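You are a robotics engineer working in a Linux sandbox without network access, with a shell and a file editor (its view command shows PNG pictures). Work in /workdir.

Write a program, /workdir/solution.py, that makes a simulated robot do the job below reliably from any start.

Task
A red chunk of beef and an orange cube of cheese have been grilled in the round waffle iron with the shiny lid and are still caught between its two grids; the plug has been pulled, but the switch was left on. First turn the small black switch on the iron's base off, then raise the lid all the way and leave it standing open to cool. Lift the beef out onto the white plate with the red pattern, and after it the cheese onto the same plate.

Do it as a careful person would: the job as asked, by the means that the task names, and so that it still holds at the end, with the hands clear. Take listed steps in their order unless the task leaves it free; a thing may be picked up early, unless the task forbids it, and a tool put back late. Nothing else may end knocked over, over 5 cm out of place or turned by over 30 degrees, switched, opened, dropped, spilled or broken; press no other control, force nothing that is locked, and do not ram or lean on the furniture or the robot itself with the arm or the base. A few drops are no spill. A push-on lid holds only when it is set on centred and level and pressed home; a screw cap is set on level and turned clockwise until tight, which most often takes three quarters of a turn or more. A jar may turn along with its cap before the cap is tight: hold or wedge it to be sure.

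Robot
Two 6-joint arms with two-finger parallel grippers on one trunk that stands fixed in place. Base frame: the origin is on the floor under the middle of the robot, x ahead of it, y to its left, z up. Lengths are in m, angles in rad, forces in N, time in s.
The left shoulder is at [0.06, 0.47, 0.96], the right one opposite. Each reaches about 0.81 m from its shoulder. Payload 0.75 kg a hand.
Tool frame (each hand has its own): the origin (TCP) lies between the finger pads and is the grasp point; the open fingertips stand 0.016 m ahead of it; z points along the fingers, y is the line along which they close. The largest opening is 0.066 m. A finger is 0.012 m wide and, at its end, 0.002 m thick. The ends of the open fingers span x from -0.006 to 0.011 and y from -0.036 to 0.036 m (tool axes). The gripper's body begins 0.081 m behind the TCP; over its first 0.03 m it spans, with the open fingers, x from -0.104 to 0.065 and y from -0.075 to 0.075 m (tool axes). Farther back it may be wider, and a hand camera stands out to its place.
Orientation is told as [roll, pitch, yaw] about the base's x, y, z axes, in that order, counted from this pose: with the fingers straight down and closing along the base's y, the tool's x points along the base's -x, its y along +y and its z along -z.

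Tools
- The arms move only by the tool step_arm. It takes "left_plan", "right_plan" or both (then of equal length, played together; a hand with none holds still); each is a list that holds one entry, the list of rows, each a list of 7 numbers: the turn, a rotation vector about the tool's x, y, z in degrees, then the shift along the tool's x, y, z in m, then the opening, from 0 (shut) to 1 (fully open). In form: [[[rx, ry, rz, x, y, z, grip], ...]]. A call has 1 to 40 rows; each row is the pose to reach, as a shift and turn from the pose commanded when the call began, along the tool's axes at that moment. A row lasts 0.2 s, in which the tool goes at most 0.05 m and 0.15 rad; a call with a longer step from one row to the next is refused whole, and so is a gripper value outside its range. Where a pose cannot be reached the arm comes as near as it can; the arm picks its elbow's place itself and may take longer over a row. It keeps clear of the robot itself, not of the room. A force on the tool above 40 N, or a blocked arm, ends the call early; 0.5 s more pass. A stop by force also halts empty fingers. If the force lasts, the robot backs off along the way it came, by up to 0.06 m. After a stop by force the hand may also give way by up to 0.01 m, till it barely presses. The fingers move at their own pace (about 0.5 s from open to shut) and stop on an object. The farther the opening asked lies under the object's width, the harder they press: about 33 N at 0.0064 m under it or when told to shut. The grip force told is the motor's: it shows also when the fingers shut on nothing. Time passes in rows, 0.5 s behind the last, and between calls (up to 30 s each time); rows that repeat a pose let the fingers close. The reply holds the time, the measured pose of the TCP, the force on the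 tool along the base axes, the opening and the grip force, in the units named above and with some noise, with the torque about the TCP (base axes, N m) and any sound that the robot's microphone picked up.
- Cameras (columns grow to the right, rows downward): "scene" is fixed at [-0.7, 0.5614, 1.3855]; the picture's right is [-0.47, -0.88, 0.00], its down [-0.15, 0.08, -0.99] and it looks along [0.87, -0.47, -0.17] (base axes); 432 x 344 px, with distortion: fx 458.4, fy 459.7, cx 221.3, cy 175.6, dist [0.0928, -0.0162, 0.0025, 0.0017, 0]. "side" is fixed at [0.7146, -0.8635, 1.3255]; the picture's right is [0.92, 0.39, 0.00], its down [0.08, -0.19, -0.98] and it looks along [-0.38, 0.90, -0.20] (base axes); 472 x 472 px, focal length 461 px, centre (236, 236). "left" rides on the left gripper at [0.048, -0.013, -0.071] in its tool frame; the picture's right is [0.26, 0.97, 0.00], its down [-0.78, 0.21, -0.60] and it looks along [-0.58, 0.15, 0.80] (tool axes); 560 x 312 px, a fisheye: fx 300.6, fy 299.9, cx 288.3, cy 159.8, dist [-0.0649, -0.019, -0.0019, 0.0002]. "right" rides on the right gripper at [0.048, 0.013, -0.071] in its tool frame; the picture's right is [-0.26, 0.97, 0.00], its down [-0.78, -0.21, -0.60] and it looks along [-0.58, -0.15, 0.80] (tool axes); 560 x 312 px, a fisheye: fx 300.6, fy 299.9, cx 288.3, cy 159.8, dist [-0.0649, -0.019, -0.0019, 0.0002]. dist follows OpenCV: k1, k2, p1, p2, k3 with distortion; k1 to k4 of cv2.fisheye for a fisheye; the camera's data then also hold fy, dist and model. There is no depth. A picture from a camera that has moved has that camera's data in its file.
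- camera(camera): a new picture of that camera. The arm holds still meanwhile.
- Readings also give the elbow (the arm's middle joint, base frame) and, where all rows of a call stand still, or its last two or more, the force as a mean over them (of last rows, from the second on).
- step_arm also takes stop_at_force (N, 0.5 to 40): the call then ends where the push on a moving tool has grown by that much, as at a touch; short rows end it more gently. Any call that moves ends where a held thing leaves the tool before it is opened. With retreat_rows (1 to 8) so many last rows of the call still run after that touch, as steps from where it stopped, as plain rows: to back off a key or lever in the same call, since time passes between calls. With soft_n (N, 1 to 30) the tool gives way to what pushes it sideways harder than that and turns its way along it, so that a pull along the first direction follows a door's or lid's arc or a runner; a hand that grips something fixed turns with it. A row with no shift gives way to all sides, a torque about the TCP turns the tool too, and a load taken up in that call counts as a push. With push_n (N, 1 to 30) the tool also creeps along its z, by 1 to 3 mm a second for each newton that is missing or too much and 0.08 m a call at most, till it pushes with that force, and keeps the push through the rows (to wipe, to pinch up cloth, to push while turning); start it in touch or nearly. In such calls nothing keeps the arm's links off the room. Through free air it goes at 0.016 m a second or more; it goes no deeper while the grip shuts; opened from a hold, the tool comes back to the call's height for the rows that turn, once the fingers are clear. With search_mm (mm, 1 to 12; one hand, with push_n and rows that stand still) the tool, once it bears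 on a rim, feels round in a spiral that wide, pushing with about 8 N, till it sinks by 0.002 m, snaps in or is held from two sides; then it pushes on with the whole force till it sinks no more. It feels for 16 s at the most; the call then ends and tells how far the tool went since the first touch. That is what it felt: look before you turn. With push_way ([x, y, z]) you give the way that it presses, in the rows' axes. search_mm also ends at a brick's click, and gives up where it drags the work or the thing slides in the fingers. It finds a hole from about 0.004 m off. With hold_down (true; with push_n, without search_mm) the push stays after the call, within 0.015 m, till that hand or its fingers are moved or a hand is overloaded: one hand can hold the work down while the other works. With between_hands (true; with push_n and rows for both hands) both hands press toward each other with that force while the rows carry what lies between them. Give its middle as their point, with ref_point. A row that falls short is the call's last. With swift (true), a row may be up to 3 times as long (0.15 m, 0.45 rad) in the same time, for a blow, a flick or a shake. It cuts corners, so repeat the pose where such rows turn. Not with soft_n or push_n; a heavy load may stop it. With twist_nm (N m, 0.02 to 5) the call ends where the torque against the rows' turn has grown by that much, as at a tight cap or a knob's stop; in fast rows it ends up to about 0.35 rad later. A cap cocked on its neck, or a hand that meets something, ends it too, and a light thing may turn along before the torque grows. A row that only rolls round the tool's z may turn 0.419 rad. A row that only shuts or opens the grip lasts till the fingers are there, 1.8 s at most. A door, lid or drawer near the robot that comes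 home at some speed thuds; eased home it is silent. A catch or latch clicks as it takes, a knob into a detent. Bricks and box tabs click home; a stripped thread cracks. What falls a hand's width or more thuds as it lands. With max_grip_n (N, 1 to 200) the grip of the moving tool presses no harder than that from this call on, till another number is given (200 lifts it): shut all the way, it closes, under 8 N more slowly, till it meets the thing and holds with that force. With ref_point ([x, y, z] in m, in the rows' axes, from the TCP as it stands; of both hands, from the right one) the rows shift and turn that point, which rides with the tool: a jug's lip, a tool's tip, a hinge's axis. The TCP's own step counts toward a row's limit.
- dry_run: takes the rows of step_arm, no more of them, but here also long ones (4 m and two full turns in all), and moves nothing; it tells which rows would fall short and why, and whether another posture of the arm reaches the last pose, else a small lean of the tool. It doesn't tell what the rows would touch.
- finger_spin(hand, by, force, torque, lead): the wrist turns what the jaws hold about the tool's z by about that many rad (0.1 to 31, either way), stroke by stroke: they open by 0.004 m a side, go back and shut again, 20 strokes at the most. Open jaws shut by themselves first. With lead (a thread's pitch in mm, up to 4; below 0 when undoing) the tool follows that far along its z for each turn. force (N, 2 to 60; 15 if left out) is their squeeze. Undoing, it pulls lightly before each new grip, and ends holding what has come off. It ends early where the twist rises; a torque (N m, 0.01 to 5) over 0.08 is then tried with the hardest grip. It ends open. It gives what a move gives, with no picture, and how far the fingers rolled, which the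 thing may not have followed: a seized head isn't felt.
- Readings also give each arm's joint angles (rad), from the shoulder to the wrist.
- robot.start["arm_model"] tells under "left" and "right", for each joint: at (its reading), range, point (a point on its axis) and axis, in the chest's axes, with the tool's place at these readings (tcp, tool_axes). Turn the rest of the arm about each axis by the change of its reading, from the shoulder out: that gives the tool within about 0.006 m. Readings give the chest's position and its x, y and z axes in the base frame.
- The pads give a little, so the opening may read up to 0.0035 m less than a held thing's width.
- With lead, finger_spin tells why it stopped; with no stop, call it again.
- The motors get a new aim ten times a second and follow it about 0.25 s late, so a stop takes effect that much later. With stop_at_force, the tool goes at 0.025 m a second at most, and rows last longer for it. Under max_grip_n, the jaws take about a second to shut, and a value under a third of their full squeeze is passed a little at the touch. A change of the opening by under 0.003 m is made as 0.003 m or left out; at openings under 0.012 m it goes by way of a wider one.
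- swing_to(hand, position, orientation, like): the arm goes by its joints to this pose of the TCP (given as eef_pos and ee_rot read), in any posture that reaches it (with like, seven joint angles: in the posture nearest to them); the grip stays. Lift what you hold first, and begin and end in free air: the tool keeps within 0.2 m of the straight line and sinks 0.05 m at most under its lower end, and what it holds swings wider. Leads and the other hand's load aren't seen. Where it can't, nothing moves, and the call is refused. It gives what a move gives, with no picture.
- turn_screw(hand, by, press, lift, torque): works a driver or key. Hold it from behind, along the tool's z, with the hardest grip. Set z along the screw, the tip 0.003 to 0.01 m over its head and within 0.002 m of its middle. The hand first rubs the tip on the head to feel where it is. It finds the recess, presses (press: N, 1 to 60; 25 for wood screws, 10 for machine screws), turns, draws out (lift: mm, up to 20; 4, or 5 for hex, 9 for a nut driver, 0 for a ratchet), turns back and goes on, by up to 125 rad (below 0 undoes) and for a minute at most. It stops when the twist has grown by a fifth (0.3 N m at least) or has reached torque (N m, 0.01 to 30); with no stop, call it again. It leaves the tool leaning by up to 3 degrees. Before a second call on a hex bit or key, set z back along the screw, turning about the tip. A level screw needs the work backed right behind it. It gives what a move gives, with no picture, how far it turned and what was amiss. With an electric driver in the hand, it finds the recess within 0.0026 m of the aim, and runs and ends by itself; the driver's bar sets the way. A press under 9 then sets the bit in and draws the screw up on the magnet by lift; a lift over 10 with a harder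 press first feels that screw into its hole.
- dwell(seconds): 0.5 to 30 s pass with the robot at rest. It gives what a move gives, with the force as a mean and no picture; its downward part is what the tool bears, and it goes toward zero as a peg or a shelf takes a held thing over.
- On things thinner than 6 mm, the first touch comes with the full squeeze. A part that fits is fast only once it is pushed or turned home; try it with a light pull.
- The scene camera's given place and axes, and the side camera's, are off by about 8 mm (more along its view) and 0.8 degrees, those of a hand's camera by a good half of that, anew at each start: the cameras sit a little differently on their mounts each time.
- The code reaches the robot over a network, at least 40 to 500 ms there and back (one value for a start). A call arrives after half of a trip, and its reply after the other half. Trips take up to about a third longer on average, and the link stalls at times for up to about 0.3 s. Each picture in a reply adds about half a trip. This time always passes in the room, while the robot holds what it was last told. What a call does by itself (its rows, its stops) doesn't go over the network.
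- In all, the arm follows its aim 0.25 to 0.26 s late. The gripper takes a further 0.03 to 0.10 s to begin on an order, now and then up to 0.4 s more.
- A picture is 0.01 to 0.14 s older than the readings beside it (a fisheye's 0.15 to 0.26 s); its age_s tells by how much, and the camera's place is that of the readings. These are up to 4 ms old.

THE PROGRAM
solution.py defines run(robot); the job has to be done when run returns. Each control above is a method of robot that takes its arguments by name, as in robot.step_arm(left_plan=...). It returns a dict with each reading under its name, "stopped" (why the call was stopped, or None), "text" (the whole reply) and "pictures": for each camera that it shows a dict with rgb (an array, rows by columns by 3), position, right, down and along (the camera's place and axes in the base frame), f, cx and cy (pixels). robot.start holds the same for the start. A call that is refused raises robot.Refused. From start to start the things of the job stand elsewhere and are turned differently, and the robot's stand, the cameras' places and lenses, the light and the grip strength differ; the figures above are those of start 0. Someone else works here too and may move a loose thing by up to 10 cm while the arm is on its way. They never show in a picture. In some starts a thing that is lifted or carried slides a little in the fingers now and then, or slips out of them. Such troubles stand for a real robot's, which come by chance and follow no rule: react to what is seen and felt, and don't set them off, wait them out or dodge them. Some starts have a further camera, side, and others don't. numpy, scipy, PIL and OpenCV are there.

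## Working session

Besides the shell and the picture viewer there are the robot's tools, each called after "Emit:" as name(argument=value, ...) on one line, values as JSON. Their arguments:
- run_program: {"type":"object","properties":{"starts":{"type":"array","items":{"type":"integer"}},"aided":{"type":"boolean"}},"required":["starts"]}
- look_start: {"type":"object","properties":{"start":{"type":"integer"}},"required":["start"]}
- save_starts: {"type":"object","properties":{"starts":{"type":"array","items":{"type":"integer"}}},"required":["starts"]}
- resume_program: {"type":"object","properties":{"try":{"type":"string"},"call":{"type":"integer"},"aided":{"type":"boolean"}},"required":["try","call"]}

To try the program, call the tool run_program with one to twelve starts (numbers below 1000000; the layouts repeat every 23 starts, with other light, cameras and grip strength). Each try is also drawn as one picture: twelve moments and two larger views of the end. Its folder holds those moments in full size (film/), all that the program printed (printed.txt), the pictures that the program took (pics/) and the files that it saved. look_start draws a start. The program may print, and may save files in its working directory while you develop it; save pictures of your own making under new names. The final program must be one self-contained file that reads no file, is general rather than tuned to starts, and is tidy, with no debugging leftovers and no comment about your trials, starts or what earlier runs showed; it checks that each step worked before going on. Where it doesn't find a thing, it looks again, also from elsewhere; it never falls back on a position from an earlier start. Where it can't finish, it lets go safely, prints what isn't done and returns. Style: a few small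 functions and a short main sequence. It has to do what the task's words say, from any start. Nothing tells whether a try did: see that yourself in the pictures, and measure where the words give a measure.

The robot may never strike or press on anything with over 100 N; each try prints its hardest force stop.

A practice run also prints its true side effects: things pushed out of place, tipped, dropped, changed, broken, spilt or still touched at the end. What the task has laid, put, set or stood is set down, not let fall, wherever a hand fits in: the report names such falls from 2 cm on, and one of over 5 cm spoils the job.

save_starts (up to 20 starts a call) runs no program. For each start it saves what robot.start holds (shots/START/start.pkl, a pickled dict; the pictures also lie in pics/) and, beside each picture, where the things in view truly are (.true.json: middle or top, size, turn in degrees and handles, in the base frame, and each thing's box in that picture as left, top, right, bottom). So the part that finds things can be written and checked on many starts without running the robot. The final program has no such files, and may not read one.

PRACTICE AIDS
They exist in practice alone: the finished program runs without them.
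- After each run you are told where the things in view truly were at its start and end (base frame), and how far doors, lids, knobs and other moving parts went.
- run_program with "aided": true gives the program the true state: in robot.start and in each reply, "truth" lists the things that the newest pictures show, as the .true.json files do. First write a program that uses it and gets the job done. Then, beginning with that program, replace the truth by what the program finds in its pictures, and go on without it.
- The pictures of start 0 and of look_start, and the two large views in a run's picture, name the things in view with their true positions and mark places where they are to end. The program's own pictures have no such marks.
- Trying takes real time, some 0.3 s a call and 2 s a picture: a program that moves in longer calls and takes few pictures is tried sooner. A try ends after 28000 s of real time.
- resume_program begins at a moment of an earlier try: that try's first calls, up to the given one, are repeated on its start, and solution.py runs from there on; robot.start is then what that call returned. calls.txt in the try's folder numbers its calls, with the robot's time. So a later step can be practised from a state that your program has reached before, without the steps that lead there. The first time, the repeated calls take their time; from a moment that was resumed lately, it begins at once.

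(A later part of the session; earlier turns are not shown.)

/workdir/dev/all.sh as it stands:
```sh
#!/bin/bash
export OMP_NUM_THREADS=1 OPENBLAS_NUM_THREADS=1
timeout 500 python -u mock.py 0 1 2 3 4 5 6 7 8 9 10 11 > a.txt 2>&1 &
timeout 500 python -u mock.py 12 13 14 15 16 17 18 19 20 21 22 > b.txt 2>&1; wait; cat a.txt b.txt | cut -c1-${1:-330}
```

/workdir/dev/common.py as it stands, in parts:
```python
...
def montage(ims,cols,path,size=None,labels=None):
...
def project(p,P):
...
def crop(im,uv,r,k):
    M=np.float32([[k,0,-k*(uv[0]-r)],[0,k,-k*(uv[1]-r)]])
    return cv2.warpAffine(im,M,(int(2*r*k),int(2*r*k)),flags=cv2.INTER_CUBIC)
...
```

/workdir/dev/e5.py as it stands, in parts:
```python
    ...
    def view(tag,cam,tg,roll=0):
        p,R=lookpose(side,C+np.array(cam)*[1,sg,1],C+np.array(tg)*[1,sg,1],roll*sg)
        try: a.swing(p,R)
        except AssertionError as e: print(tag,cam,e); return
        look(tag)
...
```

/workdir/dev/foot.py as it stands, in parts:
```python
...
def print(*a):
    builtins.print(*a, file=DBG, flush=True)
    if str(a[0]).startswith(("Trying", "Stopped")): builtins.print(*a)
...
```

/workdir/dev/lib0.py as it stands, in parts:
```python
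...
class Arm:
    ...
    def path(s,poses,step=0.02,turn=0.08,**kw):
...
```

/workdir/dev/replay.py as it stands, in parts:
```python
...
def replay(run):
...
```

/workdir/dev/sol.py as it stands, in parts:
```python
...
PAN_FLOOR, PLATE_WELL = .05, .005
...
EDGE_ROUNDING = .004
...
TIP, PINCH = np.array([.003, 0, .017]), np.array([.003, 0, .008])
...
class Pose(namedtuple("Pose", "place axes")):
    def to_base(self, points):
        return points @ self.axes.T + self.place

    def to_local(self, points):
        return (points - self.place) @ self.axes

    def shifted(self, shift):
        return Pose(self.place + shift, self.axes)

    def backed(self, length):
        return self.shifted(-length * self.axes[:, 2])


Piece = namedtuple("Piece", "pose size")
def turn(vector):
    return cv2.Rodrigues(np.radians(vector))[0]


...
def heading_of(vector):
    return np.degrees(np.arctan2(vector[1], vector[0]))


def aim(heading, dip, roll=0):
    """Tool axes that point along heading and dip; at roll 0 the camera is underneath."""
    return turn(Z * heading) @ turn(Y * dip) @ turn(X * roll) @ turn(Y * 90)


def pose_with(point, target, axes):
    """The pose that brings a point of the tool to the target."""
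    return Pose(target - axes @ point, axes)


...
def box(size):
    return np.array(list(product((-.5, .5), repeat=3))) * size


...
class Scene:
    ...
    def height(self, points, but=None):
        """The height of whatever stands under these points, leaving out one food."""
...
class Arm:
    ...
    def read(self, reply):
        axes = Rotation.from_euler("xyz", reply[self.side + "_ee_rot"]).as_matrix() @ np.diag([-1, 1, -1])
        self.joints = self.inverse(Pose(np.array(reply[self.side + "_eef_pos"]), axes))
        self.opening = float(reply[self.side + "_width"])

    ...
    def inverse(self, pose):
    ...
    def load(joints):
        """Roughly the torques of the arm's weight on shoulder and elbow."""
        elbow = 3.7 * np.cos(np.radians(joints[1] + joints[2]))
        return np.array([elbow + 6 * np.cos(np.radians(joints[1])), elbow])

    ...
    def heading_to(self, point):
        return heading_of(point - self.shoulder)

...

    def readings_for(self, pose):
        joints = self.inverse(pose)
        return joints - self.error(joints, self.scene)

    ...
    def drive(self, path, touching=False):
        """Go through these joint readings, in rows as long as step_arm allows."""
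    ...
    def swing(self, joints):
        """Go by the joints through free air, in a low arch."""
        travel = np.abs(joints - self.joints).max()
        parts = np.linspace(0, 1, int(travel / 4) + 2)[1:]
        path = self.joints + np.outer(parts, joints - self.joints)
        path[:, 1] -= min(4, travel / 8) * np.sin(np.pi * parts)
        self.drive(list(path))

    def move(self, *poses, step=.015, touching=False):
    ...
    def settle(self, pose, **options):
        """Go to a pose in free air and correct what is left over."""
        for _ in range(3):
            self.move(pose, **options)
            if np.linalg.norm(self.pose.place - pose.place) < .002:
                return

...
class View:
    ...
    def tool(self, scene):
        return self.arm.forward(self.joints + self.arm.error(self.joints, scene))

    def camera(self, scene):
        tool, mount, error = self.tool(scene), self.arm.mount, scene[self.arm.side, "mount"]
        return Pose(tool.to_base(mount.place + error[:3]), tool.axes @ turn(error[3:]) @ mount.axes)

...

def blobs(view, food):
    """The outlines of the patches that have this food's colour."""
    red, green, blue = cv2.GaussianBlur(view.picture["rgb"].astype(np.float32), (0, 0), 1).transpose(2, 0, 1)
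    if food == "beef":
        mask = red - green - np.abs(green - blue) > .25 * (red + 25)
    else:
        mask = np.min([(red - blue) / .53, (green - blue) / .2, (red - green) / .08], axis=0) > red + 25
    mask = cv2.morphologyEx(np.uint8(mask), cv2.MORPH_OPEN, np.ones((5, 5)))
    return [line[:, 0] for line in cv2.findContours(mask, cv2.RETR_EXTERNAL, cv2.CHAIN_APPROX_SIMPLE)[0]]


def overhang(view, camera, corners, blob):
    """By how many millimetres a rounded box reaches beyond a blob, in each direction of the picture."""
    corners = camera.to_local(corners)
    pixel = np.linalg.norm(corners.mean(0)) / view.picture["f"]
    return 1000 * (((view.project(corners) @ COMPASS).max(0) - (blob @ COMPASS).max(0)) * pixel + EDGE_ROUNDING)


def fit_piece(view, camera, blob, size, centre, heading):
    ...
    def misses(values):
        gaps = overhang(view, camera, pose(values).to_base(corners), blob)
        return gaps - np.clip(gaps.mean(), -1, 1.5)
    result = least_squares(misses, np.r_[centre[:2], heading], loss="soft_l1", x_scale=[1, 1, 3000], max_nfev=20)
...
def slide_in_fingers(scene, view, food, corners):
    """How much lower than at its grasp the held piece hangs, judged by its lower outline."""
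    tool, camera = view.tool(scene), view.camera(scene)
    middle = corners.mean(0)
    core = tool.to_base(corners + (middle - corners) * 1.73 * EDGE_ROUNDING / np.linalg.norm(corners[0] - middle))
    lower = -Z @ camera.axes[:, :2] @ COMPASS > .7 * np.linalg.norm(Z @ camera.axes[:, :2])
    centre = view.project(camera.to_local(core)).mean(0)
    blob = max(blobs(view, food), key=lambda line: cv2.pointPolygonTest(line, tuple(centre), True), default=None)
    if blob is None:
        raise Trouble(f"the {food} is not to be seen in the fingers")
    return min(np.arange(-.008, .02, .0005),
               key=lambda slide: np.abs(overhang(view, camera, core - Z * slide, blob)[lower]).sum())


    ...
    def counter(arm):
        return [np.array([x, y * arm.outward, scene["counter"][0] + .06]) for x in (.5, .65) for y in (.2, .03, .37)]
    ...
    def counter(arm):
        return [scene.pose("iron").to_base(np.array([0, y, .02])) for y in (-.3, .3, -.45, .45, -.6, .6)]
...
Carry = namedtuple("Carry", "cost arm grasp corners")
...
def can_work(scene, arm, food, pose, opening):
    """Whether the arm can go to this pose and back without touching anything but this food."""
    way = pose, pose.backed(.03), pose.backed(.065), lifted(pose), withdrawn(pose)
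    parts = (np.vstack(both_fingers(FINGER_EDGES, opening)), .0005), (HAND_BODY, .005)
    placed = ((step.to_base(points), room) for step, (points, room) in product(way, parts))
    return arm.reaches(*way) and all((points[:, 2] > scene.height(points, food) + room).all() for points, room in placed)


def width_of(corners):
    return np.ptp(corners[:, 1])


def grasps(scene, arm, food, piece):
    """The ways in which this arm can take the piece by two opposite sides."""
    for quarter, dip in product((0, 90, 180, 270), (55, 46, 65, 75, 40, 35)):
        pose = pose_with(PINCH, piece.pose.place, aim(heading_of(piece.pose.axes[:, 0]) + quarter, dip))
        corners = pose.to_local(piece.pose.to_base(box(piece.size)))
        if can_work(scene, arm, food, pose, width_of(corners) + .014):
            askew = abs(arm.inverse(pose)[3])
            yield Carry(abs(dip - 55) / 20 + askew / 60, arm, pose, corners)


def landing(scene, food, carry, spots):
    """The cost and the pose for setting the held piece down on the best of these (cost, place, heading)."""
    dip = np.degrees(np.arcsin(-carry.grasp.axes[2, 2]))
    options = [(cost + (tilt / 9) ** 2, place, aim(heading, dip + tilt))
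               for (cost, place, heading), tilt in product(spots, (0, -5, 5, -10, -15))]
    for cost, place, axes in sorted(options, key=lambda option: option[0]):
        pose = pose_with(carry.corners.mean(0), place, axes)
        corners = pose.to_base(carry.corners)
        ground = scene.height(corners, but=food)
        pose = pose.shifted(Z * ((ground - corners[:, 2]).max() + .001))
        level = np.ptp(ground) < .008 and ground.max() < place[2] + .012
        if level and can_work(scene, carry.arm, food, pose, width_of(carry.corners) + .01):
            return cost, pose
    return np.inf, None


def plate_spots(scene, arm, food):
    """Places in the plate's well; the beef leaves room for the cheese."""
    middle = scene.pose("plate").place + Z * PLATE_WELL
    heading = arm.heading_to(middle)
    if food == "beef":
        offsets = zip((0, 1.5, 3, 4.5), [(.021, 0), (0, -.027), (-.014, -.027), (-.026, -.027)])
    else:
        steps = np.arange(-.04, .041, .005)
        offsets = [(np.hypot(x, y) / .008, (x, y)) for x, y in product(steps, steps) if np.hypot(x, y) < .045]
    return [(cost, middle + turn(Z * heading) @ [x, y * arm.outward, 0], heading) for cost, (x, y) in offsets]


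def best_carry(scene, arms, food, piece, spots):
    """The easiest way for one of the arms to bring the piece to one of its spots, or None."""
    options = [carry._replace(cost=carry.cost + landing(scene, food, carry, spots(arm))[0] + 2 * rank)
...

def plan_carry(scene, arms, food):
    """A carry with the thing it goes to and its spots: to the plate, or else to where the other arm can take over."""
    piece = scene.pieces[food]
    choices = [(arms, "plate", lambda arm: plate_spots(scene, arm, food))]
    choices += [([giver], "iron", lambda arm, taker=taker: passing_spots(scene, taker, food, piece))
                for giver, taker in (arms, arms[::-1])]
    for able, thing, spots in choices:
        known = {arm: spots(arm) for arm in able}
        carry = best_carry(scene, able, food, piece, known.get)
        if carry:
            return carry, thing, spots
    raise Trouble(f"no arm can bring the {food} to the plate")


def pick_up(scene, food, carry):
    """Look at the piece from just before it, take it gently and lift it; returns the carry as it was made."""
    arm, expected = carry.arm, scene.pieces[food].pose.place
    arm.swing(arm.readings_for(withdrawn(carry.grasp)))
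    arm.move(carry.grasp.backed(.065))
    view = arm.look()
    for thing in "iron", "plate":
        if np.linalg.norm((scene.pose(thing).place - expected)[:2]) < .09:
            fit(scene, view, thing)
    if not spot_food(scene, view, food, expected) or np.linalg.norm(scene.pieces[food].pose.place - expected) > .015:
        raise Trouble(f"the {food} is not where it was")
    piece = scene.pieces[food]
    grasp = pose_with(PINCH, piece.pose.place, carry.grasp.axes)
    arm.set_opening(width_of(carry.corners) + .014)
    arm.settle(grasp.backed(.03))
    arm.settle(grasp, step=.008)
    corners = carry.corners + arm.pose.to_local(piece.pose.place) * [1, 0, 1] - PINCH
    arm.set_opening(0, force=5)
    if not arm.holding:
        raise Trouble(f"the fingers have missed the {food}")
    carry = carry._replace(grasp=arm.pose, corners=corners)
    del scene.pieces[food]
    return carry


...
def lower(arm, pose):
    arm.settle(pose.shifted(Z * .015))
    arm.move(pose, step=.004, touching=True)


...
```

```bash
cd /workdir/dev; python - <<'E'
s=open('sol.py').read()
a=s.index('def grasps('); b=s.index('def plan_carry(')
s=s[:a]+'''def grasps(scene, arm, food, piece):
    """The ways in which this arm can take the piece by two opposite sides."""
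    for quarter, dip in product((0, 90, 180, 270), (55, 46, 65, 75, 40)):
        for rise in 0, .004:
            pose = pose_with(PINCH, piece.pose.place + Z * rise, aim(heading_of(piece.pose.axes[:, 0]) + quarter, dip))
            corners = pose.to_local(piece.pose.to_base(box(piece.size)))
            if can_work(scene, arm, food, pose, width_of(corners) + .014):
                yield Carry(abs(dip - 55) / 15 + rise / .004 + arm.strain(pose), arm, pose, corners)
                break


def landing(scene, food, carry, spots):
    """The cost and the pose for setting the held piece down on the best of these (cost, place, heading)."""
    dip, best = np.degrees(np.arcsin(-carry.grasp.axes[2, 2])), (np.inf, None)
    options = [(cost + (tilt / 9) ** 2, place, heading, tilt)
               for (cost, place, heading), tilt in product(spots, (0, -5, 5, -10, 10, -15))]
    for cost, place, heading, tilt in sorted(options, key=lambda option: option[0]):
        if cost >= best[0]:
            break
        pose = pose_with(carry.corners.mean(0), place, aim(heading, dip + tilt))
        corners = pose.to_base(carry.corners)
        ground = scene.height(corners, food)
        pose = pose.shifted(Z * ((ground - corners[:, 2]).max() + .001))
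        cost += carry.arm.strain(pose)
        level = np.ptp(ground) < .008 and ground.max() < place[2] + .012
        if level and cost < best[0] and can_work(scene, carry.arm, food, pose, width_of(carry.corners) + .01):
            best = cost, pose
    return best


def plate_spots(scene, arm, food):
    """Places in the plate's well; the beef leaves room for the cheese."""
    middle = scene.pose("plate").place + Z * PLATE_WELL
    heading = arm.heading_to(middle)
    if food == "beef":
        offsets = zip((0, 1, 2, 3), [(.021, 0), (0, -.027), (-.014, -.027), (-.026, -.027)])
    else:
        steps = np.arange(-.042, .043, .007)
        offsets = [(np.hypot(x, y) / .01, (x, y)) for x, y in product(steps, steps) if np.hypot(x, y) < .045]
    return [(cost + abs(aside) / 15, middle + turn(Z * heading) @ [x, y * arm.outward, 0], heading + aside)
            for (cost, (x, y)), aside in product(offsets, (0, 20 * arm.outward))]


def best_carry(scene, arms, food, piece, spots):
    """The easiest way for one of the arms to bring the piece to one of its spots, or None."""
    options = [carry._replace(cost=carry.cost + landing(scene, food, carry, spots[arm])[0] + 2 * rank)
               for rank, arm in enumerate(arms) for carry in grasps(scene, arm, food, piece)]
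    return min((carry for carry in options if carry.cost < np.inf), key=lambda carry: carry.cost, default=None)


def passing_spots(scene, taker, food, piece):
    """Places where the other arm can take the piece over: its side of the pan, or else the counter."""
    iron, plate = scene.pose("iron").place, scene.pose("plate").place
    towards = -aim(taker.heading_to(iron), 0)[:, 2]
    places = [(0, iron + towards * offset + Z * PAN_FLOOR) for offset in (.03, .04, .048)]
    places += [(20, (iron + (plate - iron) * part) * [0, 1, 1] + X * (iron[0] - .08)) for part in (.5, .6, .7)]
    spots = []
    for (cost, place), aside in product(places, (0, 15, -15)):
        heading = taker.heading_to(place) + aside
        passed = [Piece(Pose(place + Z * piece.size[2] / 2, turn(Z * (heading + quarter))), piece.size) for quarter in (0, 90)]
        cost += max(min((carry.cost for carry in grasps(scene, taker, food, each)), default=np.inf) for each in passed)
        spots += [(cost, place, heading + quarter) for quarter in (0, 90, -90) if cost < np.inf]
    return spots


'''+s[b:]
s=s.replace("carry = best_carry(scene, able, food, piece, known.get)","carry = best_carry(scene, able, food, piece, known)")
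s=s.replace('''    def readings_for(self, pose):''','''    def strain(self, pose):
        """A cost for postures with a nearly straight elbow or wrist, or a twisted forearm."""
        _, _, elbow, twist, wrist, _ = self.inverse(pose)
        return (max(0, 35 - elbow) / 12) ** 2 + (max(0, 25 - wrist) / 12) ** 2 + (twist / 70) ** 2

    def readings_for(self, pose):''')
s=s.replace("arm.settle(pose.shifted(Z * .015))","arm.settle(pose.backed(.008).shifted(Z * .009))")
s=s.replace('''    grasp = pose_with(PINCH, piece.pose.place, carry.grasp.axes)
''','''    grasp = pose_with(carry.corners.mean(0), piece.pose.place, carry.grasp.axes)
''')
s=s.replace("corners = carry.corners + arm.pose.to_local(piece.pose.place) * [1, 0, 1] - PINCH","corners = carry.corners + (arm.pose.to_local(piece.pose.place) - carry.corners.mean(0)) * [1, 0, 1]")
open('sol.py','w').write(s)
E
./all.sh
```

```text
== 0 [0 0] calls 76 rows 425 cpu 5 | lb h0 e65 e38 dip55 t0 14,-15,21 | lc h0 e73 e57 dip55 t0 -14,15,20
== 1 [0 0] calls 76 rows 442 cpu 21 | lb h-90 e51 e30 dip41 t5 -20,-17,22 | lc h0 e73 e38 dip49 t5 -17,40,27
     tight {'set_down/body/iron': -1, 'set_down/body/plate': 4, 'let_go/body/iron': -1, 'let_go/body/plate': 4}
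== 2 [0 0] calls 79 rows 472 cpu 8 | rb h0 e91 e123 dip55 t0 20,-1,20 | rc h0 e79 e131 dip55 t0 -20,1,19
== 3 [0 0] calls 76 rows 476 cpu 6 | lb h0 e89 e40 dip55 t0 10,-17,20 | lc h0 e101 e59 dip55 t0 -10,17,19
== 4 [0 0] calls 76 rows 477 cpu 18 | lb h-90 e61 e23 dip35 t10 -18,-19,24 | lc h-90 e65 e31 dip34 t5 14,25,21
     tight {'set_down/body/plate': 3, 'set_down/body/lid': 0, 'let_go/body/plate': 3}
== 5 [0 0] calls 76 rows 450 cpu 11 | lb h-90 e61 e30 dip40 t5 13,-15,22 | lc h0 e86 e33 dip54 t0 -18,20,20
== 6 [0 0] calls 76 rows 432 cpu 7 | lb h0 e78 e27 dip50 t5 12,-16,22 | lc h0 e86 e42 dip55 t0 -12,16,19
== 7 [0 0] calls 76 rows 439 cpu 6 | lb h0 e81 e32 dip54 t0 11,-17,21 | lc h0 e91 e53 dip54 t0 -11,17,20
== 8 [0 0] calls 76 rows 467 cpu 18 | lb h-90 e68 e32 dip35 t10 -23,-12,24 | lc h-90 e74 e32 dip40 t5 17,25,22
     tight {'set_down/body/plate': 3, 'let_go/body/plate': 3}
== 9 [0 0] calls 76 rows 484 cpu 13 | lb h-90 e93 e27 dip41 t5 9,-18,22 | lc h0 e101 e30 dip54 t0 -12,25,19
== 10 [0 0] calls 76 rows 461 cpu 14 | lb h-90 e57 e26 dip41 t5 -20,-17,22 | lc h-90 e62 e31 dip40 t5 16,23,21
     tight {'set_down/body/plate': 4, 'let_go/body/plate': 4}
== 11 [0 0] calls 76 rows 480 cpu 5 | lb h0 e89 e36 dip55 t0 9,-18,21 | lc h0 e101 e56 dip55 t0 -9,18,20
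== 12 [0 0] calls 95 rows 594 cpu 35 | lb h-90 e62 e83 dip55 t0 -68,309,65 | rb h55 e18 e81 dip45 t5 17,11,22 | lc h0 e95 e29 dip30 t10 -14,41,27
     tight {'pick_up/fing/iron': 0, 'pick_up/body/iron': -2, 'set_down/body/iron': 1}
== 13 [0 0] calls 89 rows 478 cpu 7 | rb h0 e92 e86 dip55 t0 19,-8,20 | rc h0 e88 e97 dip55 t0 -19,8,19
== 14 [0 0] calls 96 rows 590 cpu 40 | rb h90 e29 e92 dip45 t5 18,9,22 | lc h0 e64 e65 dip55 t0 -55,281,64 | rc h51 e35 e95 dip55 t0 -25,-12,19
== 15 [0 0] calls 76 rows 448 cpu 9 | lb h-90 e57 e32 dip40 t5 12,-16,23 | lc h0 e80 e35 dip55 t0 -17,22,20
== 16 [0 0] calls 76 rows 464 cpu 16 | lb h-90 e75 e29 dip41 t5 -24,-12,22 | lc h-90 e83 e34 dip41 t5 21,18,21
     tight {'set_down/body/plate': 4, 'let_go/body/plate': 4}
== 17 [0 0] calls 76 rows 480 cpu 28 | lb h-90 e75 e32 dip46 t0 -21,-15,21 | lc h-90 e78 e30 dip55 t0 -3,40,26
     tight {'set_down/body/iron': 3, 'let_go/body/iron': 3}
== 18 [0 0] calls 77 rows 463 cpu 11 | rb h0 e90 e129 dip55 t0 20,5,21 | rc h90 e79 e136 dip55 t0 -20,-5,20
== 19 [0 0] calls 76 rows 473 cpu 20 | lb h-89 e75 e24 dip36 t10 -30,0,27 | lc h-90 e86 e31 dip35 t5 14,31,24
== 20 [0 0] calls 76 rows 477 cpu 7 | lb h0 e89 e36 dip50 t5 8,-19,22 | lc h0 e101 e49 dip55 t0 -8,19,19
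== 21 [0 0] calls 76 rows 457 cpu 14 | lb h-90 e68 e30 dip41 t5 -21,-16,22 | lc h-90 e74 e35 dip40 t5 18,22,21
     tight {'set_down/body/plate': 3, 'let_go/body/plate': 3}
== 22 [0 0] calls 76 rows 460 cpu 15 | lb h-90 e68 e24 dip41 t5 -22,-14,22 | lc h-90 e74 e30 dip41 t5 19,21,21
     tight {'set_down/body/plate': 4, 'let_go/body/plate': 4}
```

```bash
cd /workdir/dev; python - <<'E'
s=open('sol.py').read()
s=s.replace('''        path = self.joints + np.outer(parts, joints - self.joints)
        path[:, 1] -= min(4, travel / 8) * np.sin(np.pi * parts)
        self.drive(list(path))
''','''        arch = np.outer(np.sin(np.pi * parts), [0, -7, 6, 0, 0, 0]) * min(1, travel / 40)
        self.drive(list(self.joints + np.outer(parts, joints - self.joints) + arch))
''')
open('sol.py','w').write(s)
E
cat foodfit.py; cat > t3.py <<'E'
import sys; sys.path.insert(0,'.')
from sol import *
import common,pickle
ims=[]
for s in (0,2,3,13):
    L=pickle.load(open(f'../runs/007_start{s}/log.pkl','rb'))
    looks=[e[1] for e in L if e[0]=='look']
    print(s,[ (i,l['what']) for i,l in enumerate(looks)][-14:])
    for l in (looks[-1],looks[-2]):
        p=l['pictures'][l['side']]; im=p['rgb'].copy()
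        class V: picture=p
        for f,c in (('beef',(0,255,0)),('cheese',(0,0,255))):
            cv2.drawContours(im,[b[:,None] for b in blobs(V,f)],-1,c,1)
        ims.append(im[::-1,::-1])
common.montage(ims,2,'m1.png')
E
python t3.py
```

```text
import sys; sys.argv=sys.argv[:1]
src=open('replay.py').read().split('def replay')[0]; exec(src.replace("replace('#D ','')","replace('#X','')"))
from scipy.optimize import least_squares
obs={'beef':[],'cheese':[]}; tn={'beef':'beef chunk','cheese':'cheese cube'}; ims=[]
for run in ['007_start0','007_start2','007_start3','007_start13']:
    LG=pickle.load(open(f'../runs/{run}/log.pkl','rb')); rb=Rb(); rb.start=LG[0][1]; T={t['name']:t for t in rb.start['truth']}
    L=[r for t,r in LG if t=='look']; side=L[0]['side']; scene=Scene(.9); arm=Arm(rb,side,scene); C=np.array(T['waffle iron lid']['pivot'])-HINGE
    scene.assume('iron',[C[0],C[1],0],.002); scene.assume('plate',np.r_[np.array(T['cake plate']['centre'][:2]),0],[.1,.1,0])
    for i,r in enumerate(L):
        T.update({t['name']:t for t in r['truth']}); w=r['what']
        if w not in('closed','open','food'): continue
        arm.read(r['reading']); rb.camera=lambda camera:r; view=arm.look()
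        scene.assume('lid',[T['waffle iron lid']['now']],1); scene.assume('lever',[T['waffle iron switch']['now']-25],1)
        if w=='closed': fit(scene,view,'fingers')
        if i==18: scene.loosen('iron',[.003,.003,2])
        ok=locate(scene,view,'iron')
        if w=='closed' or not ok: continue
        cam=view.camera(scene)
        for f in tn:
            if f=='beef' and i>23 or w=='food' and f=='cheese' and i<23: continue
            t=T[tn[f]]; c=scene.pose('iron').to_base(np.array([0.001,-.033,.065] if f=='beef' else [0,.032,.064])); uv=view.project(cam.to_local(c[None]))[0]
            bl=max(blobs(view,f),key=lambda l:cv2.pointPolygonTest(l,tuple(uv),True))
            if bl[:,1].min()<2 or bl[:,1].max()>309: continue
            obs[f].append((view,cam,Pose(c,scene.pose('iron').axes),bl,run,i))
    print(T['beef chunk'],T['cheese cube'])
for f in obs:
    def res(v,o):
        global EDGE_ROUNDING; EDGE_ROUNDING=v[3]
        return overhang(o[0],o[1],o[2].to_base(box(v[:3]-2*v[3])+v[4:7]),o[3])
    r=least_squares(lambda v:np.concatenate([res(v,o) for o in obs[f]]),np.r_[FOOD_SIZES[f],.003,0,0,0],loss='soft_l1',x_scale=.001); print(f,(r.x*1000).round(1))
    for o in obs[f]:
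        print(o[4],o[5],res(r.x,o).round().astype(int))
        if f=='beef':
            from common import crop
            im=o[0].picture['rgb'].copy(); uv=o[3].mean(0); rad=np.ptp(o[3][:,0])*.8; k=110/rad
            im=crop((255*(im/255.)**.6).astype(np.uint8),uv,rad,k); cv2.polylines(im,[np.int32((o[3]-uv+rad)*k)],True,(0,255,0)); 
            for u in o[0].project(o[1].to_local(o[2].to_base(box(np.array(FOOD_SIZES[f]))))): cv2.circle(im,tuple(np.int32((u-uv+rad)*k).tolist()),2,(0,200,255),-1)
            ims.append(im[::-1,::-1])
montage(ims,6,'m1.png')
0 [(29, 'placed'), (30, 'after'), (31, 'food'), (32, 'food'), (33, 'grasp'), (34, 'grasp'), (35, 'held'), (36, 'plate'), (37, 'plate'), (38, 'place'), (39, 'placed'), (40, 'after'), (41, 'plateview'), (42, 'plateview')]
2 [(29, 'placed'), (30, 'after'), (31, 'food'), (32, 'food'), (33, 'grasp'), (34, 'grasp'), (35, 'held'), (36, 'plate'), (37, 'plate'), (38, 'place'), (39, 'placed'), (40, 'after'), (41, 'plateview'), (42, 'plateview')]
3 [(29, 'placed'), (30, 'after'), (31, 'food'), (32, 'food'), (33, 'grasp'), (34, 'grasp'), (35, 'held'), (36, 'plate'), (37, 'plate'), (38, 'place'), (39, 'placed'), (40, 'after'), (41, 'plateview'), (42, 'plateview')]
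13 [(29, 'placed'), (30, 'after'), (31, 'food'), (32, 'food'), (33, 'grasp'), (34, 'grasp'), (35, 'held'), (36, 'plate'), (37, 'plate'), (38, 'place'), (39, 'placed'), (40, 'after'), (41, 'plateview'), (42, 'plateview')]
```

View /workdir/dev/m1.png

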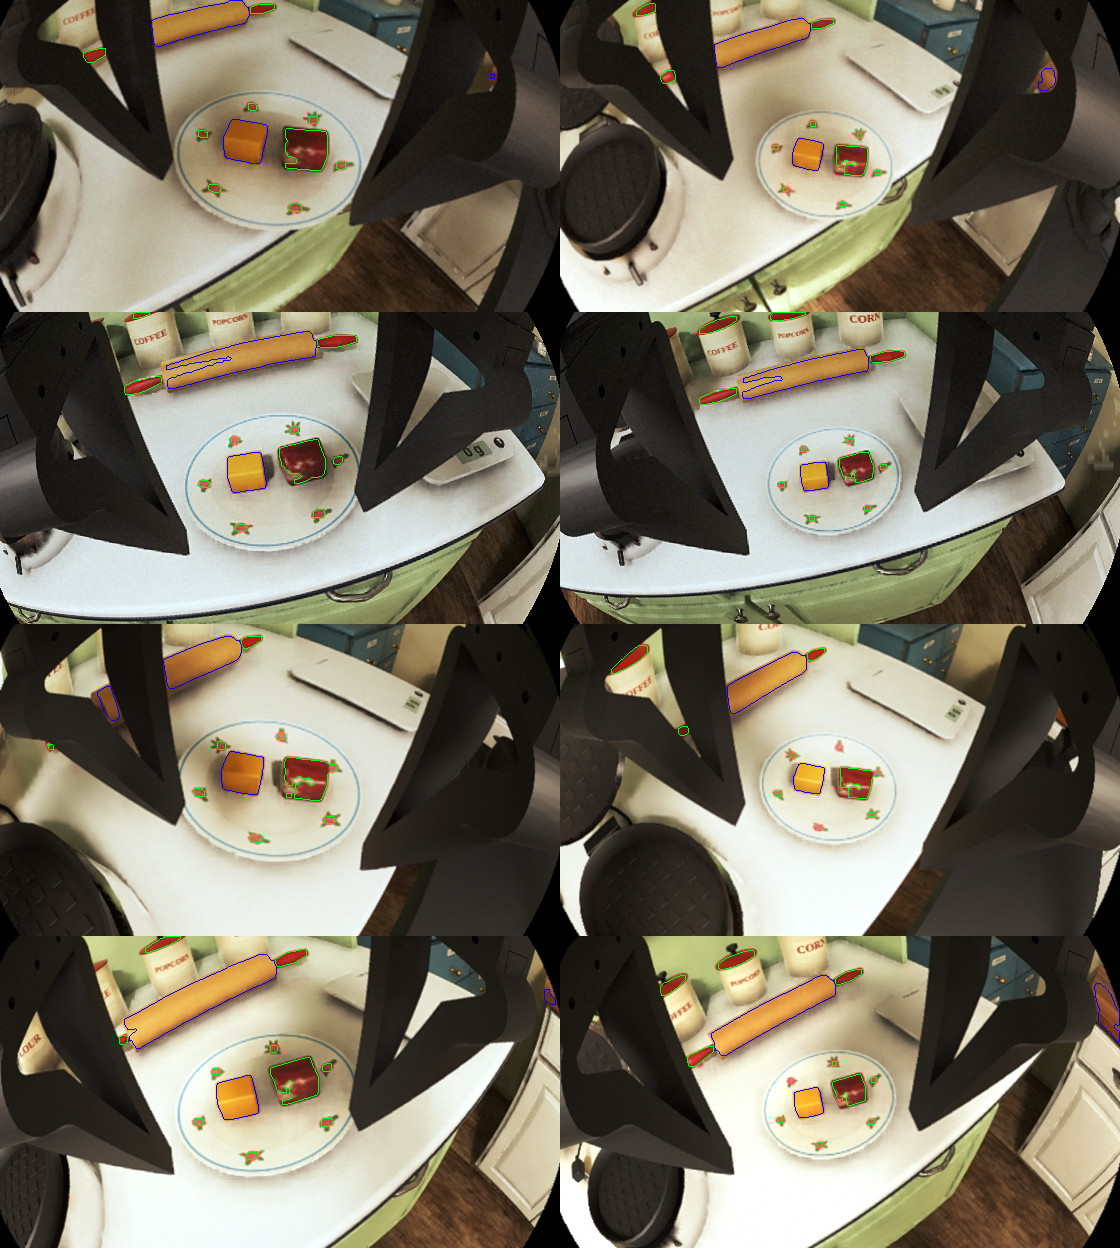

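```bash
cd /workdir/dev; cat > t3.py <<'E'
import sys; sys.path.insert(0,'.')
from sol import *
import common,pickle
ims=[]
for s in (0,2,3,13):
    L=pickle.load(open(f'../runs/007_start{s}/log.pkl','rb'))
    looks=[e[1] for e in L if e[0]=='look']
    for l in (looks[-1],looks[21]):
        p=l['pictures'][l['side']]; im=p['rgb'].copy()
        class V: picture=p
        b=max([b for b in blobs(V,'beef') if 120<b[:,0].mean()<440],key=cv2.contourArea); uv=b.mean(0); r=np.ptp(b[:,0])*.9
        red, green, blue = cv2.GaussianBlur(im.astype(np.float32), (0, 0), 1).transpose(2, 0, 1)
        a=(red-green-np.abs(green-blue))/(red+25); c=(red-green)/(red+25)
        col=lambda v: np.uint8(np.stack([(v>.25)*255,(v>.18)*(v<.25)*255+(v>.12)*(v<.18)*110,(v>.06)*(v<.12)*255],-1))
        ims+=[common.crop(x,uv,r,90/r)[:178,:178][::-1,::-1] for x in (np.uint8(255*(im/255.)**.7),col(a),col(c))]
common.montage(ims,6,'m1.png')
E
python t3.py
```

```text
(no output)
```

View /workdir/dev/m1.png

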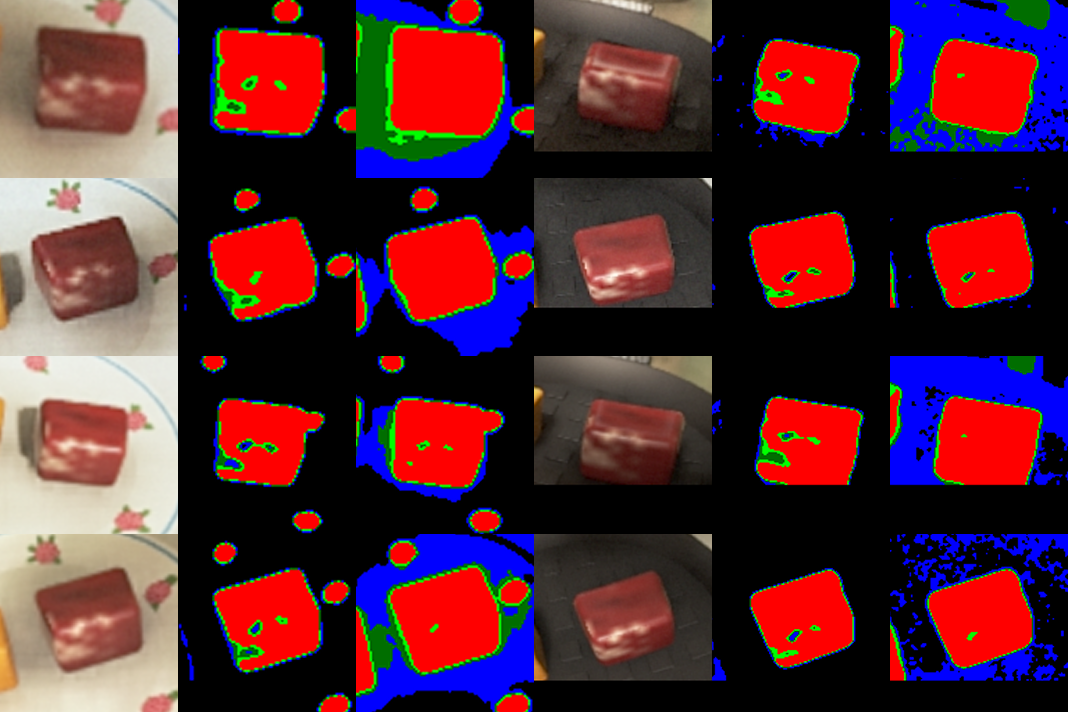

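```bash
cd /workdir/dev; python - <<'E'
s=open('sol.py').read()
a=s.index('def blobs('); b=s.index('def overhang(')
s=s[:a]+'''def borders(mask):
    return [line[:, 0] for line in cv2.findContours(mask, cv2.RETR_EXTERNAL, cv2.CHAIN_APPROX_SIMPLE)[0]]


def blobs(view, food):
    """The outlines of the patches that have this food's colour, without small things that cling to them."""
    red, green, blue = cv2.GaussianBlur(view.picture["rgb"].astype(np.float32), (0, 0), 1).transpose(2, 0, 1)
    if food == "beef":
        mask = red - green - np.abs(green - blue) > .2 * (red + 25)
    else:
        mask = np.min([(red - blue) / .53, (green - blue) / .2, (red - green) / .08], axis=0) > red + 25
    mask = cv2.morphologyEx(np.uint8(mask), cv2.MORPH_OPEN, np.ones((2, 2)), anchor=(0, 0))
    for line in borders(cv2.morphologyEx(mask, cv2.MORPH_CLOSE, np.ones((5, 5)))):
        radius = int(.14 * np.sqrt(cv2.contourArea(line)))
        if radius >= 2:
            disc = cv2.getStructuringElement(cv2.MORPH_ELLIPSE, (2 * radius + 1,) * 2)
            yield from borders(cv2.morphologyEx(cv2.fillPoly(0 * mask, [line], 1), cv2.MORPH_OPEN, disc))


'''.replace("    mask = cv2.morphologyEx(np.uint8(mask), cv2.MORPH_OPEN, np.ones((2, 2)), anchor=(0, 0))\n","    mask = cv2.medianBlur(np.uint8(mask), 3)\n")+s[b:]
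open('sol.py','w').write(s)
E
cat replay.py; python replay.py 2>&1 | grep -i "spot\|held\|slide" | cut -c1-150 | head -100
```

```text
import sys,time,pickle,numpy as np
from common import montage
np.set_printoptions(linewidth=200,suppress=True)
SHOWN=[]
def show(view,pixels,ok):
    im=view.picture['rgb'].copy()
    for u,o in zip(pixels,ok): cv2.circle(im,tuple(int(x+.5) for x in u),1,(0,255,0) if o else (255,0,0),-1)
    SHOWN.append(im[::-1,::-1].copy())
exec(open('sol.py').read().replace('#D ',''))
class Rb: pass
def replay(run):
    LG=pickle.load(open(f'../runs/{run}/log.pkl','rb')); rb=Rb(); rb.start=LG[0][1]; T={t['name']:t for t in rb.start['truth']}
    L=[r for t,r in LG if t=='look']; side=L[0]['side']; scene=Scene(.9); arm=Arm(rb,side,scene); C=np.array(T['waffle iron lid']['pivot'])-HINGE
    scene.assume('iron',[C[0]-.06,C[1]+.09,0],.1); scene.assume('plate',np.r_[np.array(T['cake plate']['centre'][:2])+[.05,-.08],0],[.1,.1,0]); food='beef'; print(run,C,T['cake plate']['centre'])
    for i,r in enumerate(L):
        T.update({t['name']:t for t in r['truth']}); w=r['what']; t0=time.time()
        if i in(2,4,5,6) or w in('switch','preswitch','prelid','lid','place','placed'): continue
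        arm.read(r['reading']); arm.grip=0 if w in('held','plate') else 1
        rb.camera=lambda camera:r; view=arm.look(); print(i,w); tn={'beef':'beef chunk','cheese':'cheese cube'}
        if w=='closed': fit(scene,view,'fingers'); locate(scene,view,'iron')
        if w=='postswitch': scan(scene,view,'iron','lever',[[a] for a in range(-25,26,5)],8); fit(scene,view,'iron'); print('   lever',scene['lever'],T['waffle iron switch']['now']-25); scene.loosen('iron',[.002,.002,1])
        if w=='open':
            scan(scene,view,'iron','lid',[[a] for a in range(4,101,3)],3); locate(scene,view,'iron'); print('   lid',scene['lid'],T['waffle iron lid']['now'])
            if i==18: locate(scene,view,'plate')
            for f in tn: spot_food(scene,view,f,C); print('     true',T[tn[f]]['centre'],T[tn[f]]['yaw'])
        if w=='food': fit(scene,view,'iron'); spot_food(scene,view,food,C); print('     true',T[tn[food]]['centre'],T[tn[food]]['yaw'])
        if w=='grasp': corners=arm.pose.to_local(scene.pieces[food].pose.to_base(box(scene.pieces[food].size))); print('   piece in tool',(corners.mean(0)*1000).round(1)); corners[:,1]-=corners[:,1].mean()
        if w in('plate','after','plateview'): locate(scene,view,'plate'); print('   plate',scene['plate'].round(4),T['cake plate']['centre'])
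        if w=='plate':
            sl=slide_in_fingers(scene,view,food,corners); print('   slide %.1f'%(sl*1000),'centre',(arm.pose.to_base(corners.mean(0))-Z*sl).round(4),T[tn[food]]['centre'])
        if w=='after': food='cheese'
        if w=='plateview':
            for f in tn: spot_food(scene,view,f,scene.pose('plate').place); print('     true',T[tn[f]]['centre'],T[tn[f]]['yaw'])
        if w in('closed','open'): print('   iron',scene['iron'].round(4),scene['counter'].round(4),scene['lid'].round(1),scene['lever'].round(1),'t %.1f'%(time.time()-t0))
    print([(scene[side,k]).round(4) for k in('zero','sag','mount')])
for run in sys.argv[1:]: replay(run)
montage(SHOWN[:24],4,'m1.png')
```

```bash
cd /workdir/dev; for s in 0 2 3 13; do python replay.py 007_start$s 2>&1 | grep -i "spot\|slide\|Error" | sed 's/array//g; s/   spot //' | cut -c1-110 | tail -9; echo; done
```

```text
   slide -4.0 centre [0.475  0.0106 0.9625] [0.47, 0.007, 0.962]
cheese cost 0.6 (([0.6041, 0.3171, 0.9627]), 0, ([0.03 , 0.036, 0.028]))
cheese cost 0.6 (([0.6022, 0.3171, 0.9629]), -180, ([0.03 , 0.036, 0.028]))
   slide 0.0 centre [0.477  0.0791 1.0152] [0.473, 0.074, 1.017]
   slide 0.0 centre [0.5074 0.0425 0.9598] [0.503, 0.038, 0.962]
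beef cost 44.6 (([ 0.4891, -0.0121,  0.926 ]), 162, ([0.03 , 0.035, 0.045]))
cheese cost 2.2 (([0.5312, 0.023 , 0.9175]), 131, ([0.03 , 0.036, 0.028]))
beef cost 41.5 (([ 0.4925, -0.0181,  0.9182]), 140, ([0.035, 0.045, 0.03 ]))
cheese cost 1.6 (([0.53  , 0.023 , 0.9172]), 131, ([0.03 , 0.036, 0.028]))

   slide -7.5 centre [ 0.3752 -0.5287  0.9622] [0.375, -0.524, 0.964]
cheese cost 0.4 (([ 0.46  , -0.1475,  0.9557]), 177, ([0.03 , 0.036, 0.028]))
cheese cost 1.0 (([ 0.4601, -0.148 ,  0.9554]), -2, ([0.03 , 0.036, 0.028]))
   slide -1.0 centre [ 0.3353 -0.4732  1.0182] [0.331, -0.47, 1.027]
   slide -1.0 centre [ 0.3787 -0.483   0.9549] [0.379, -0.477, 0.963]
beef cost 33.4 (([ 0.4075, -0.544 ,  0.9091]), 5, ([0.035, 0.045, 0.03 ]))
cheese cost 1.9 (([ 0.4111, -0.4873,  0.9081]), 172, ([0.03 , 0.036, 0.028]))
beef cost 40.4 (([ 0.4101, -0.542 ,  0.9095]), 95, ([0.035, 0.045, 0.03 ]))
cheese cost 4.4 (([ 0.4109, -0.4875,  0.9085]), -7, ([0.03 , 0.036, 0.028]))

   slide -2.5 centre [ 0.3671 -0.0698  0.9609] [0.355, -0.07, 0.959]
cheese cost 2.3 (([0.4109, 0.2206, 0.962 ]), 2, ([0.03 , 0.036, 0.028]))
cheese cost 0.6 (([0.406 , 0.2188, 0.9628]), 1, ([0.03 , 0.036, 0.028]))
   slide -2.0 centre [0.3814 0.0051 1.0098] [0.371, 0.001, 1.012]
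   slide -1.5 centre [ 0.4054 -0.0408  0.9581] [0.395, -0.044, 0.959]
beef cost 32.9 (([ 0.3765, -0.1009,  0.9178]), 134, ([0.035, 0.045, 0.03 ]))
cheese cost 3.1 (([ 0.4242, -0.0639,  0.9168]), 118, ([0.03 , 0.036, 0.028]))
beef cost 43.1 (([ 0.3747, -0.1032,  0.9179]), 138, ([0.035, 0.045, 0.03 ]))
cheese cost 1.3 (([ 0.422 , -0.0647,  0.9169]), 119, ([0.03 , 0.036, 0.028]))

   slide -8.0 centre [ 0.5069 -0.6766  0.9765] [0.498, -0.682, 0.968]
cheese cost 1.0 (([ 0.5557, -0.3318,  0.9645]), 2, ([0.03 , 0.036, 0.028]))
cheese cost 0.9 (([ 0.5557, -0.3322,  0.9636]), 2, ([0.03 , 0.036, 0.028]))
   slide 0.5 centre [ 0.4765 -0.6088  1.0238] [0.468, -0.615, 1.024]
   slide 0.5 centre [ 0.5213 -0.6325  0.9667] [0.514, -0.638, 0.967]
beef cost 43.6 (([ 0.5259, -0.6892,  0.9272]), 7, ([0.03 , 0.035, 0.045]))
cheese cost 1.5 (([ 0.5501, -0.6385,  0.9187]), 156, ([0.03 , 0.036, 0.028]))
beef cost 40.8 (([ 0.5328, -0.693 ,  0.9195]), 82, ([0.035, 0.045, 0.03 ]))
cheese cost 0.9 (([ 0.5489, -0.6389,  0.9185]), 155, ([0.03 , 0.036, 0.028]))
```

```bash
cd /workdir/dev; cat > t4.py <<'E'
import sys; sys.argv=sys.argv[:1]
from common import crop
src=open('replay.py').read().split('for run in')[0]; exec(src.replace("replace('#D ','')","replace('#X','')"))
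import builtins
ims=[]
def draw(view,blob,corners):
    uv=blob.mean(0); rad=np.ptp(blob[:,0])*.9; k=110/rad
    im=crop((255*(view.picture['rgb']/255.)**.7).astype(np.uint8),uv,rad,k)[:218,:218].copy(); cv2.polylines(im,[np.int32((blob-uv+rad)*k)],True,(0,255,0))
    for u in view.project(corners): cv2.circle(im,tuple(np.int32((u-uv+rad)*k).tolist()),2,(0,100,255),-1)
    ims.append(im[::-1,::-1])
_fp=fit_piece; F=[]
def fit_piece(view,camera,blob,*a):
    r=_fp(view,camera,blob,*a); F.append((r[0],view,camera,blob,r[1])); return r
_sf=spot_food
def spot_food(scene,view,food,near):
    F.clear(); r=_sf(scene,view,food,near)
    if food=='beef' and F:
        c,v,cam,b,p=min(F,key=lambda f:f[0])
        if p.pose.place[2]<.94: draw(v,b,cam.to_local(p.pose.to_base(box(p.size)))); builtins.print(overhang(v,cam,p.pose.to_base(box(p.size-2*EDGE_ROUNDING)),b).round().astype(int))
        else: builtins.print('pan %.1f %.1f'%(c,overhang(v,cam,p.pose.to_base(box(p.size-2*EDGE_ROUNDING)),b).mean()),end=' ')
    return r
_sl=slide_in_fingers
def slide_in_fingers(scene,view,food,corners):
    if food=='beef':
        C=view.camera(scene).to_local(view.tool(scene).to_base(corners)); c=view.project(C).mean(0)
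        draw(view,max(blobs(view,food),key=lambda l:cv2.pointPolygonTest(l,tuple(c),True)),C)
    return 0
print=lambda *a,**k:None
for s in (0,2,3,13): replay('007_start%d'%s)
montage(ims,4,'m1.png')
E
python t4.py
```

```text
pan 8.9 1.5 pan 4.7 1.9 pan 3.9 0.9 pan 3.3 1.7 pan 19.0 1.7 [3 0 1 2 3 4 9 9 7 4 1 2 4 1 2 2 2 2 7 8 6 4 2 2]
[4 3 4 5 5 6 5 4 5 5 4 3 5 4 4 4 4 3 2 2 3 4 4 4]
pan 5.2 1.6 pan 9.2 2.3 pan 10.4 2.1 pan 3.2 1.6 pan 5.7 2.0 [3 3 3 3 3 4 5 5 4 3 2 5 5 5 5 4 2 2 3 4 4 5 3 3]
[ 1  3  5  7  8  9  8  6  3  1 -1  1  1  2  3  3  3  3  3  3  2  1 -1  0]
pan 4.2 1.4 pan 6.7 2.1 pan 3.0 1.3 pan 10.8 1.9 pan 19.2 1.6 [4 1 2 2 2 3 2 5 5 4 3 1 3 6 5 4 3 1 0 4 4 5 5 5]
[4 1 2 3 3 3 4 7 6 4 1 2 4 6 7 6 3 1 1 4 5 6 6 2]
pan 5.5 1.2 pan 4.0 1.9 pan 7.9 1.6 pan 5.7 1.8 pan 6.5 2.0 [ 2  2  2  2  5 10  9  6  2  1  3  2  2  2  2  2  4  8  7  6  3  1  3  1]
[ 3  4  5  6  6  9  8  5  2 -1  1  1  3  3  3  3  2  5  4  3  2  0  0  1]
```

View /workdir/dev/m1.png

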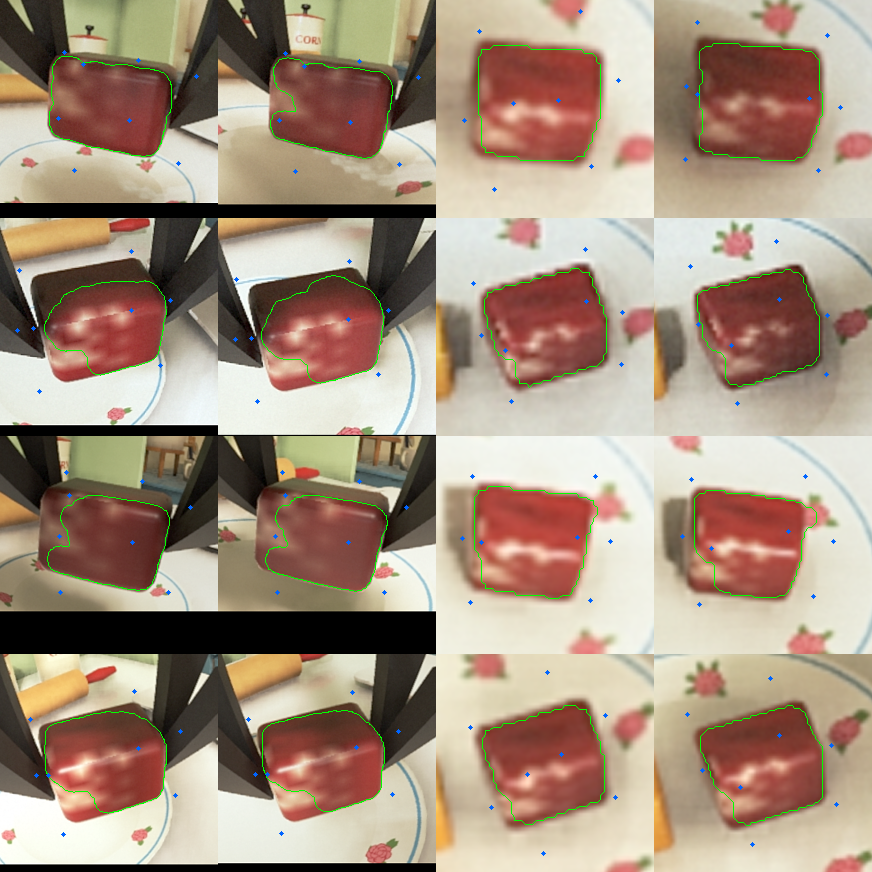

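```bash
cd /workdir/dev; python - <<'E'
s=open('sol.py').read()
s=s.replace("return gaps - np.clip(gaps.mean(), -1, 1.5)","return gaps - np.clip(gaps.mean(), -1, 4.5)")
s=s.replace('''    return min(np.arange(-.008, .02, .0005),
               key=lambda slide: np.abs(overhang(view, camera, core - Z * slide, blob)[lower]).sum())''','''    return min(np.arange(-.008, .02, .0005),
               key=lambda slide: abs(overhang(view, camera, core - Z * slide, blob)[lower].min()))''')
open('sol.py','w').write(s)
E
for s in 0 2 3 13; do python replay.py 007_start$s 2>&1 | grep -i "spot beef\|slide\|Error" | sed 's/array//g; s/   spot //; s/centre.*//; s/0\.0//g' | cut -c1-110 | tail -10; echo; done
```

```text
beef cost 3.4 (([0.6036, 0.253 , 0.9651]), 2, ([35, 45, 3 ]))
beef cost 3.9 (([0.6033, 0.2519, 0.965 ]), 2, ([35, 45, 3 ]))
beef cost 3.0 (([0.605 , 0.2539, 0.9645]), 4, ([35, 45, 3 ]))
beef cost 12.6 (([0.605 , 0.2535, 0.9645]), 6, ([35, 45, 3 ]))
   slide -2.5 
   slide -2.5 
   slide 0.5 
   slide 0.5 
beef cost 4.7 (([ 0.4934, -17 ,  0.9185]), 143, ([35, 45, 3 ]))
beef cost 4.5 (([ 0.4914, -169,  0.9182]), 141, ([35, 45, 3 ]))

beef cost 3.9 (([ 0.4587, -0.2105,  0.9588]), -1, ([35, 45, 3 ]))
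beef cost 7.6 (([ 0.4602, -0.2071,  0.9578]), 4, ([35, 45, 3 ]))
beef cost 3.5 (([ 0.4601, -0.2091,  0.9578]), -180, ([35, 45, 3 ]))
beef cost 3.1 (([ 0.4608, -0.21  ,  0.9579]), 0, ([35, 45, 3 ]))
   slide -2.5 
   slide -3.0 
   slide 5.0 
   slide 5.5 
beef cost 7.6 (([ 0.4074, -0.5434,  0.9091]), 4, ([35, 45, 3 ]))
beef cost 6.2 (([ 0.4072, -0.5418,  0.9095]), 6, ([35, 45, 3 ]))

beef cost 3.8 (([0.4092, 0.1533, 0.9644]), 3, ([35, 45, 3 ]))
beef cost 3.0 (([0.4086, 0.1547, 0.9641]), 2, ([35, 45, 3 ]))
beef cost 10.1 (([0.4127, 0.1509, 0.9641]), 10, ([35, 45, 3 ]))
beef cost 15.7 (([0.409 , 0.1549, 0.9629]), 6, ([35, 45, 3 ]))
   slide  
   slide  
   slide -1.5 
   slide -0.5 
beef cost 14.8 (([ 0.3772, -0.1002,  0.9178]), 128, ([35, 45, 3 ]))
beef cost 23.9 (([ 0.3757, -0.103 ,  0.9179]), 137, ([35, 45, 3 ]))

beef cost 2.3 (([ 0.5596, -0.3926,  0.9655]), 7, ([35, 45, 3 ]))
beef cost 7.9 (([ 0.5591, -0.3923,  0.9655]), 6, ([35, 45, 3 ]))
beef cost 5.7 (([ 0.5596, -0.3958,  0.9655]), 5, ([35, 45, 3 ]))
beef cost 3.7 (([ 0.5597, -0.3942,  0.9657]), 5, ([35, 45, 3 ]))
   slide -2.5 
   slide -3.0 
   slide 2.5 
   slide 3.0 
beef cost 8.6 (([ 0.5319, -0.6923,  0.9197]), -16, ([35, 45, 3 ]))
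beef cost 8.1 (([ 0.5303, -0.6924,  0.9195]), -14, ([35, 45, 3 ]))
```

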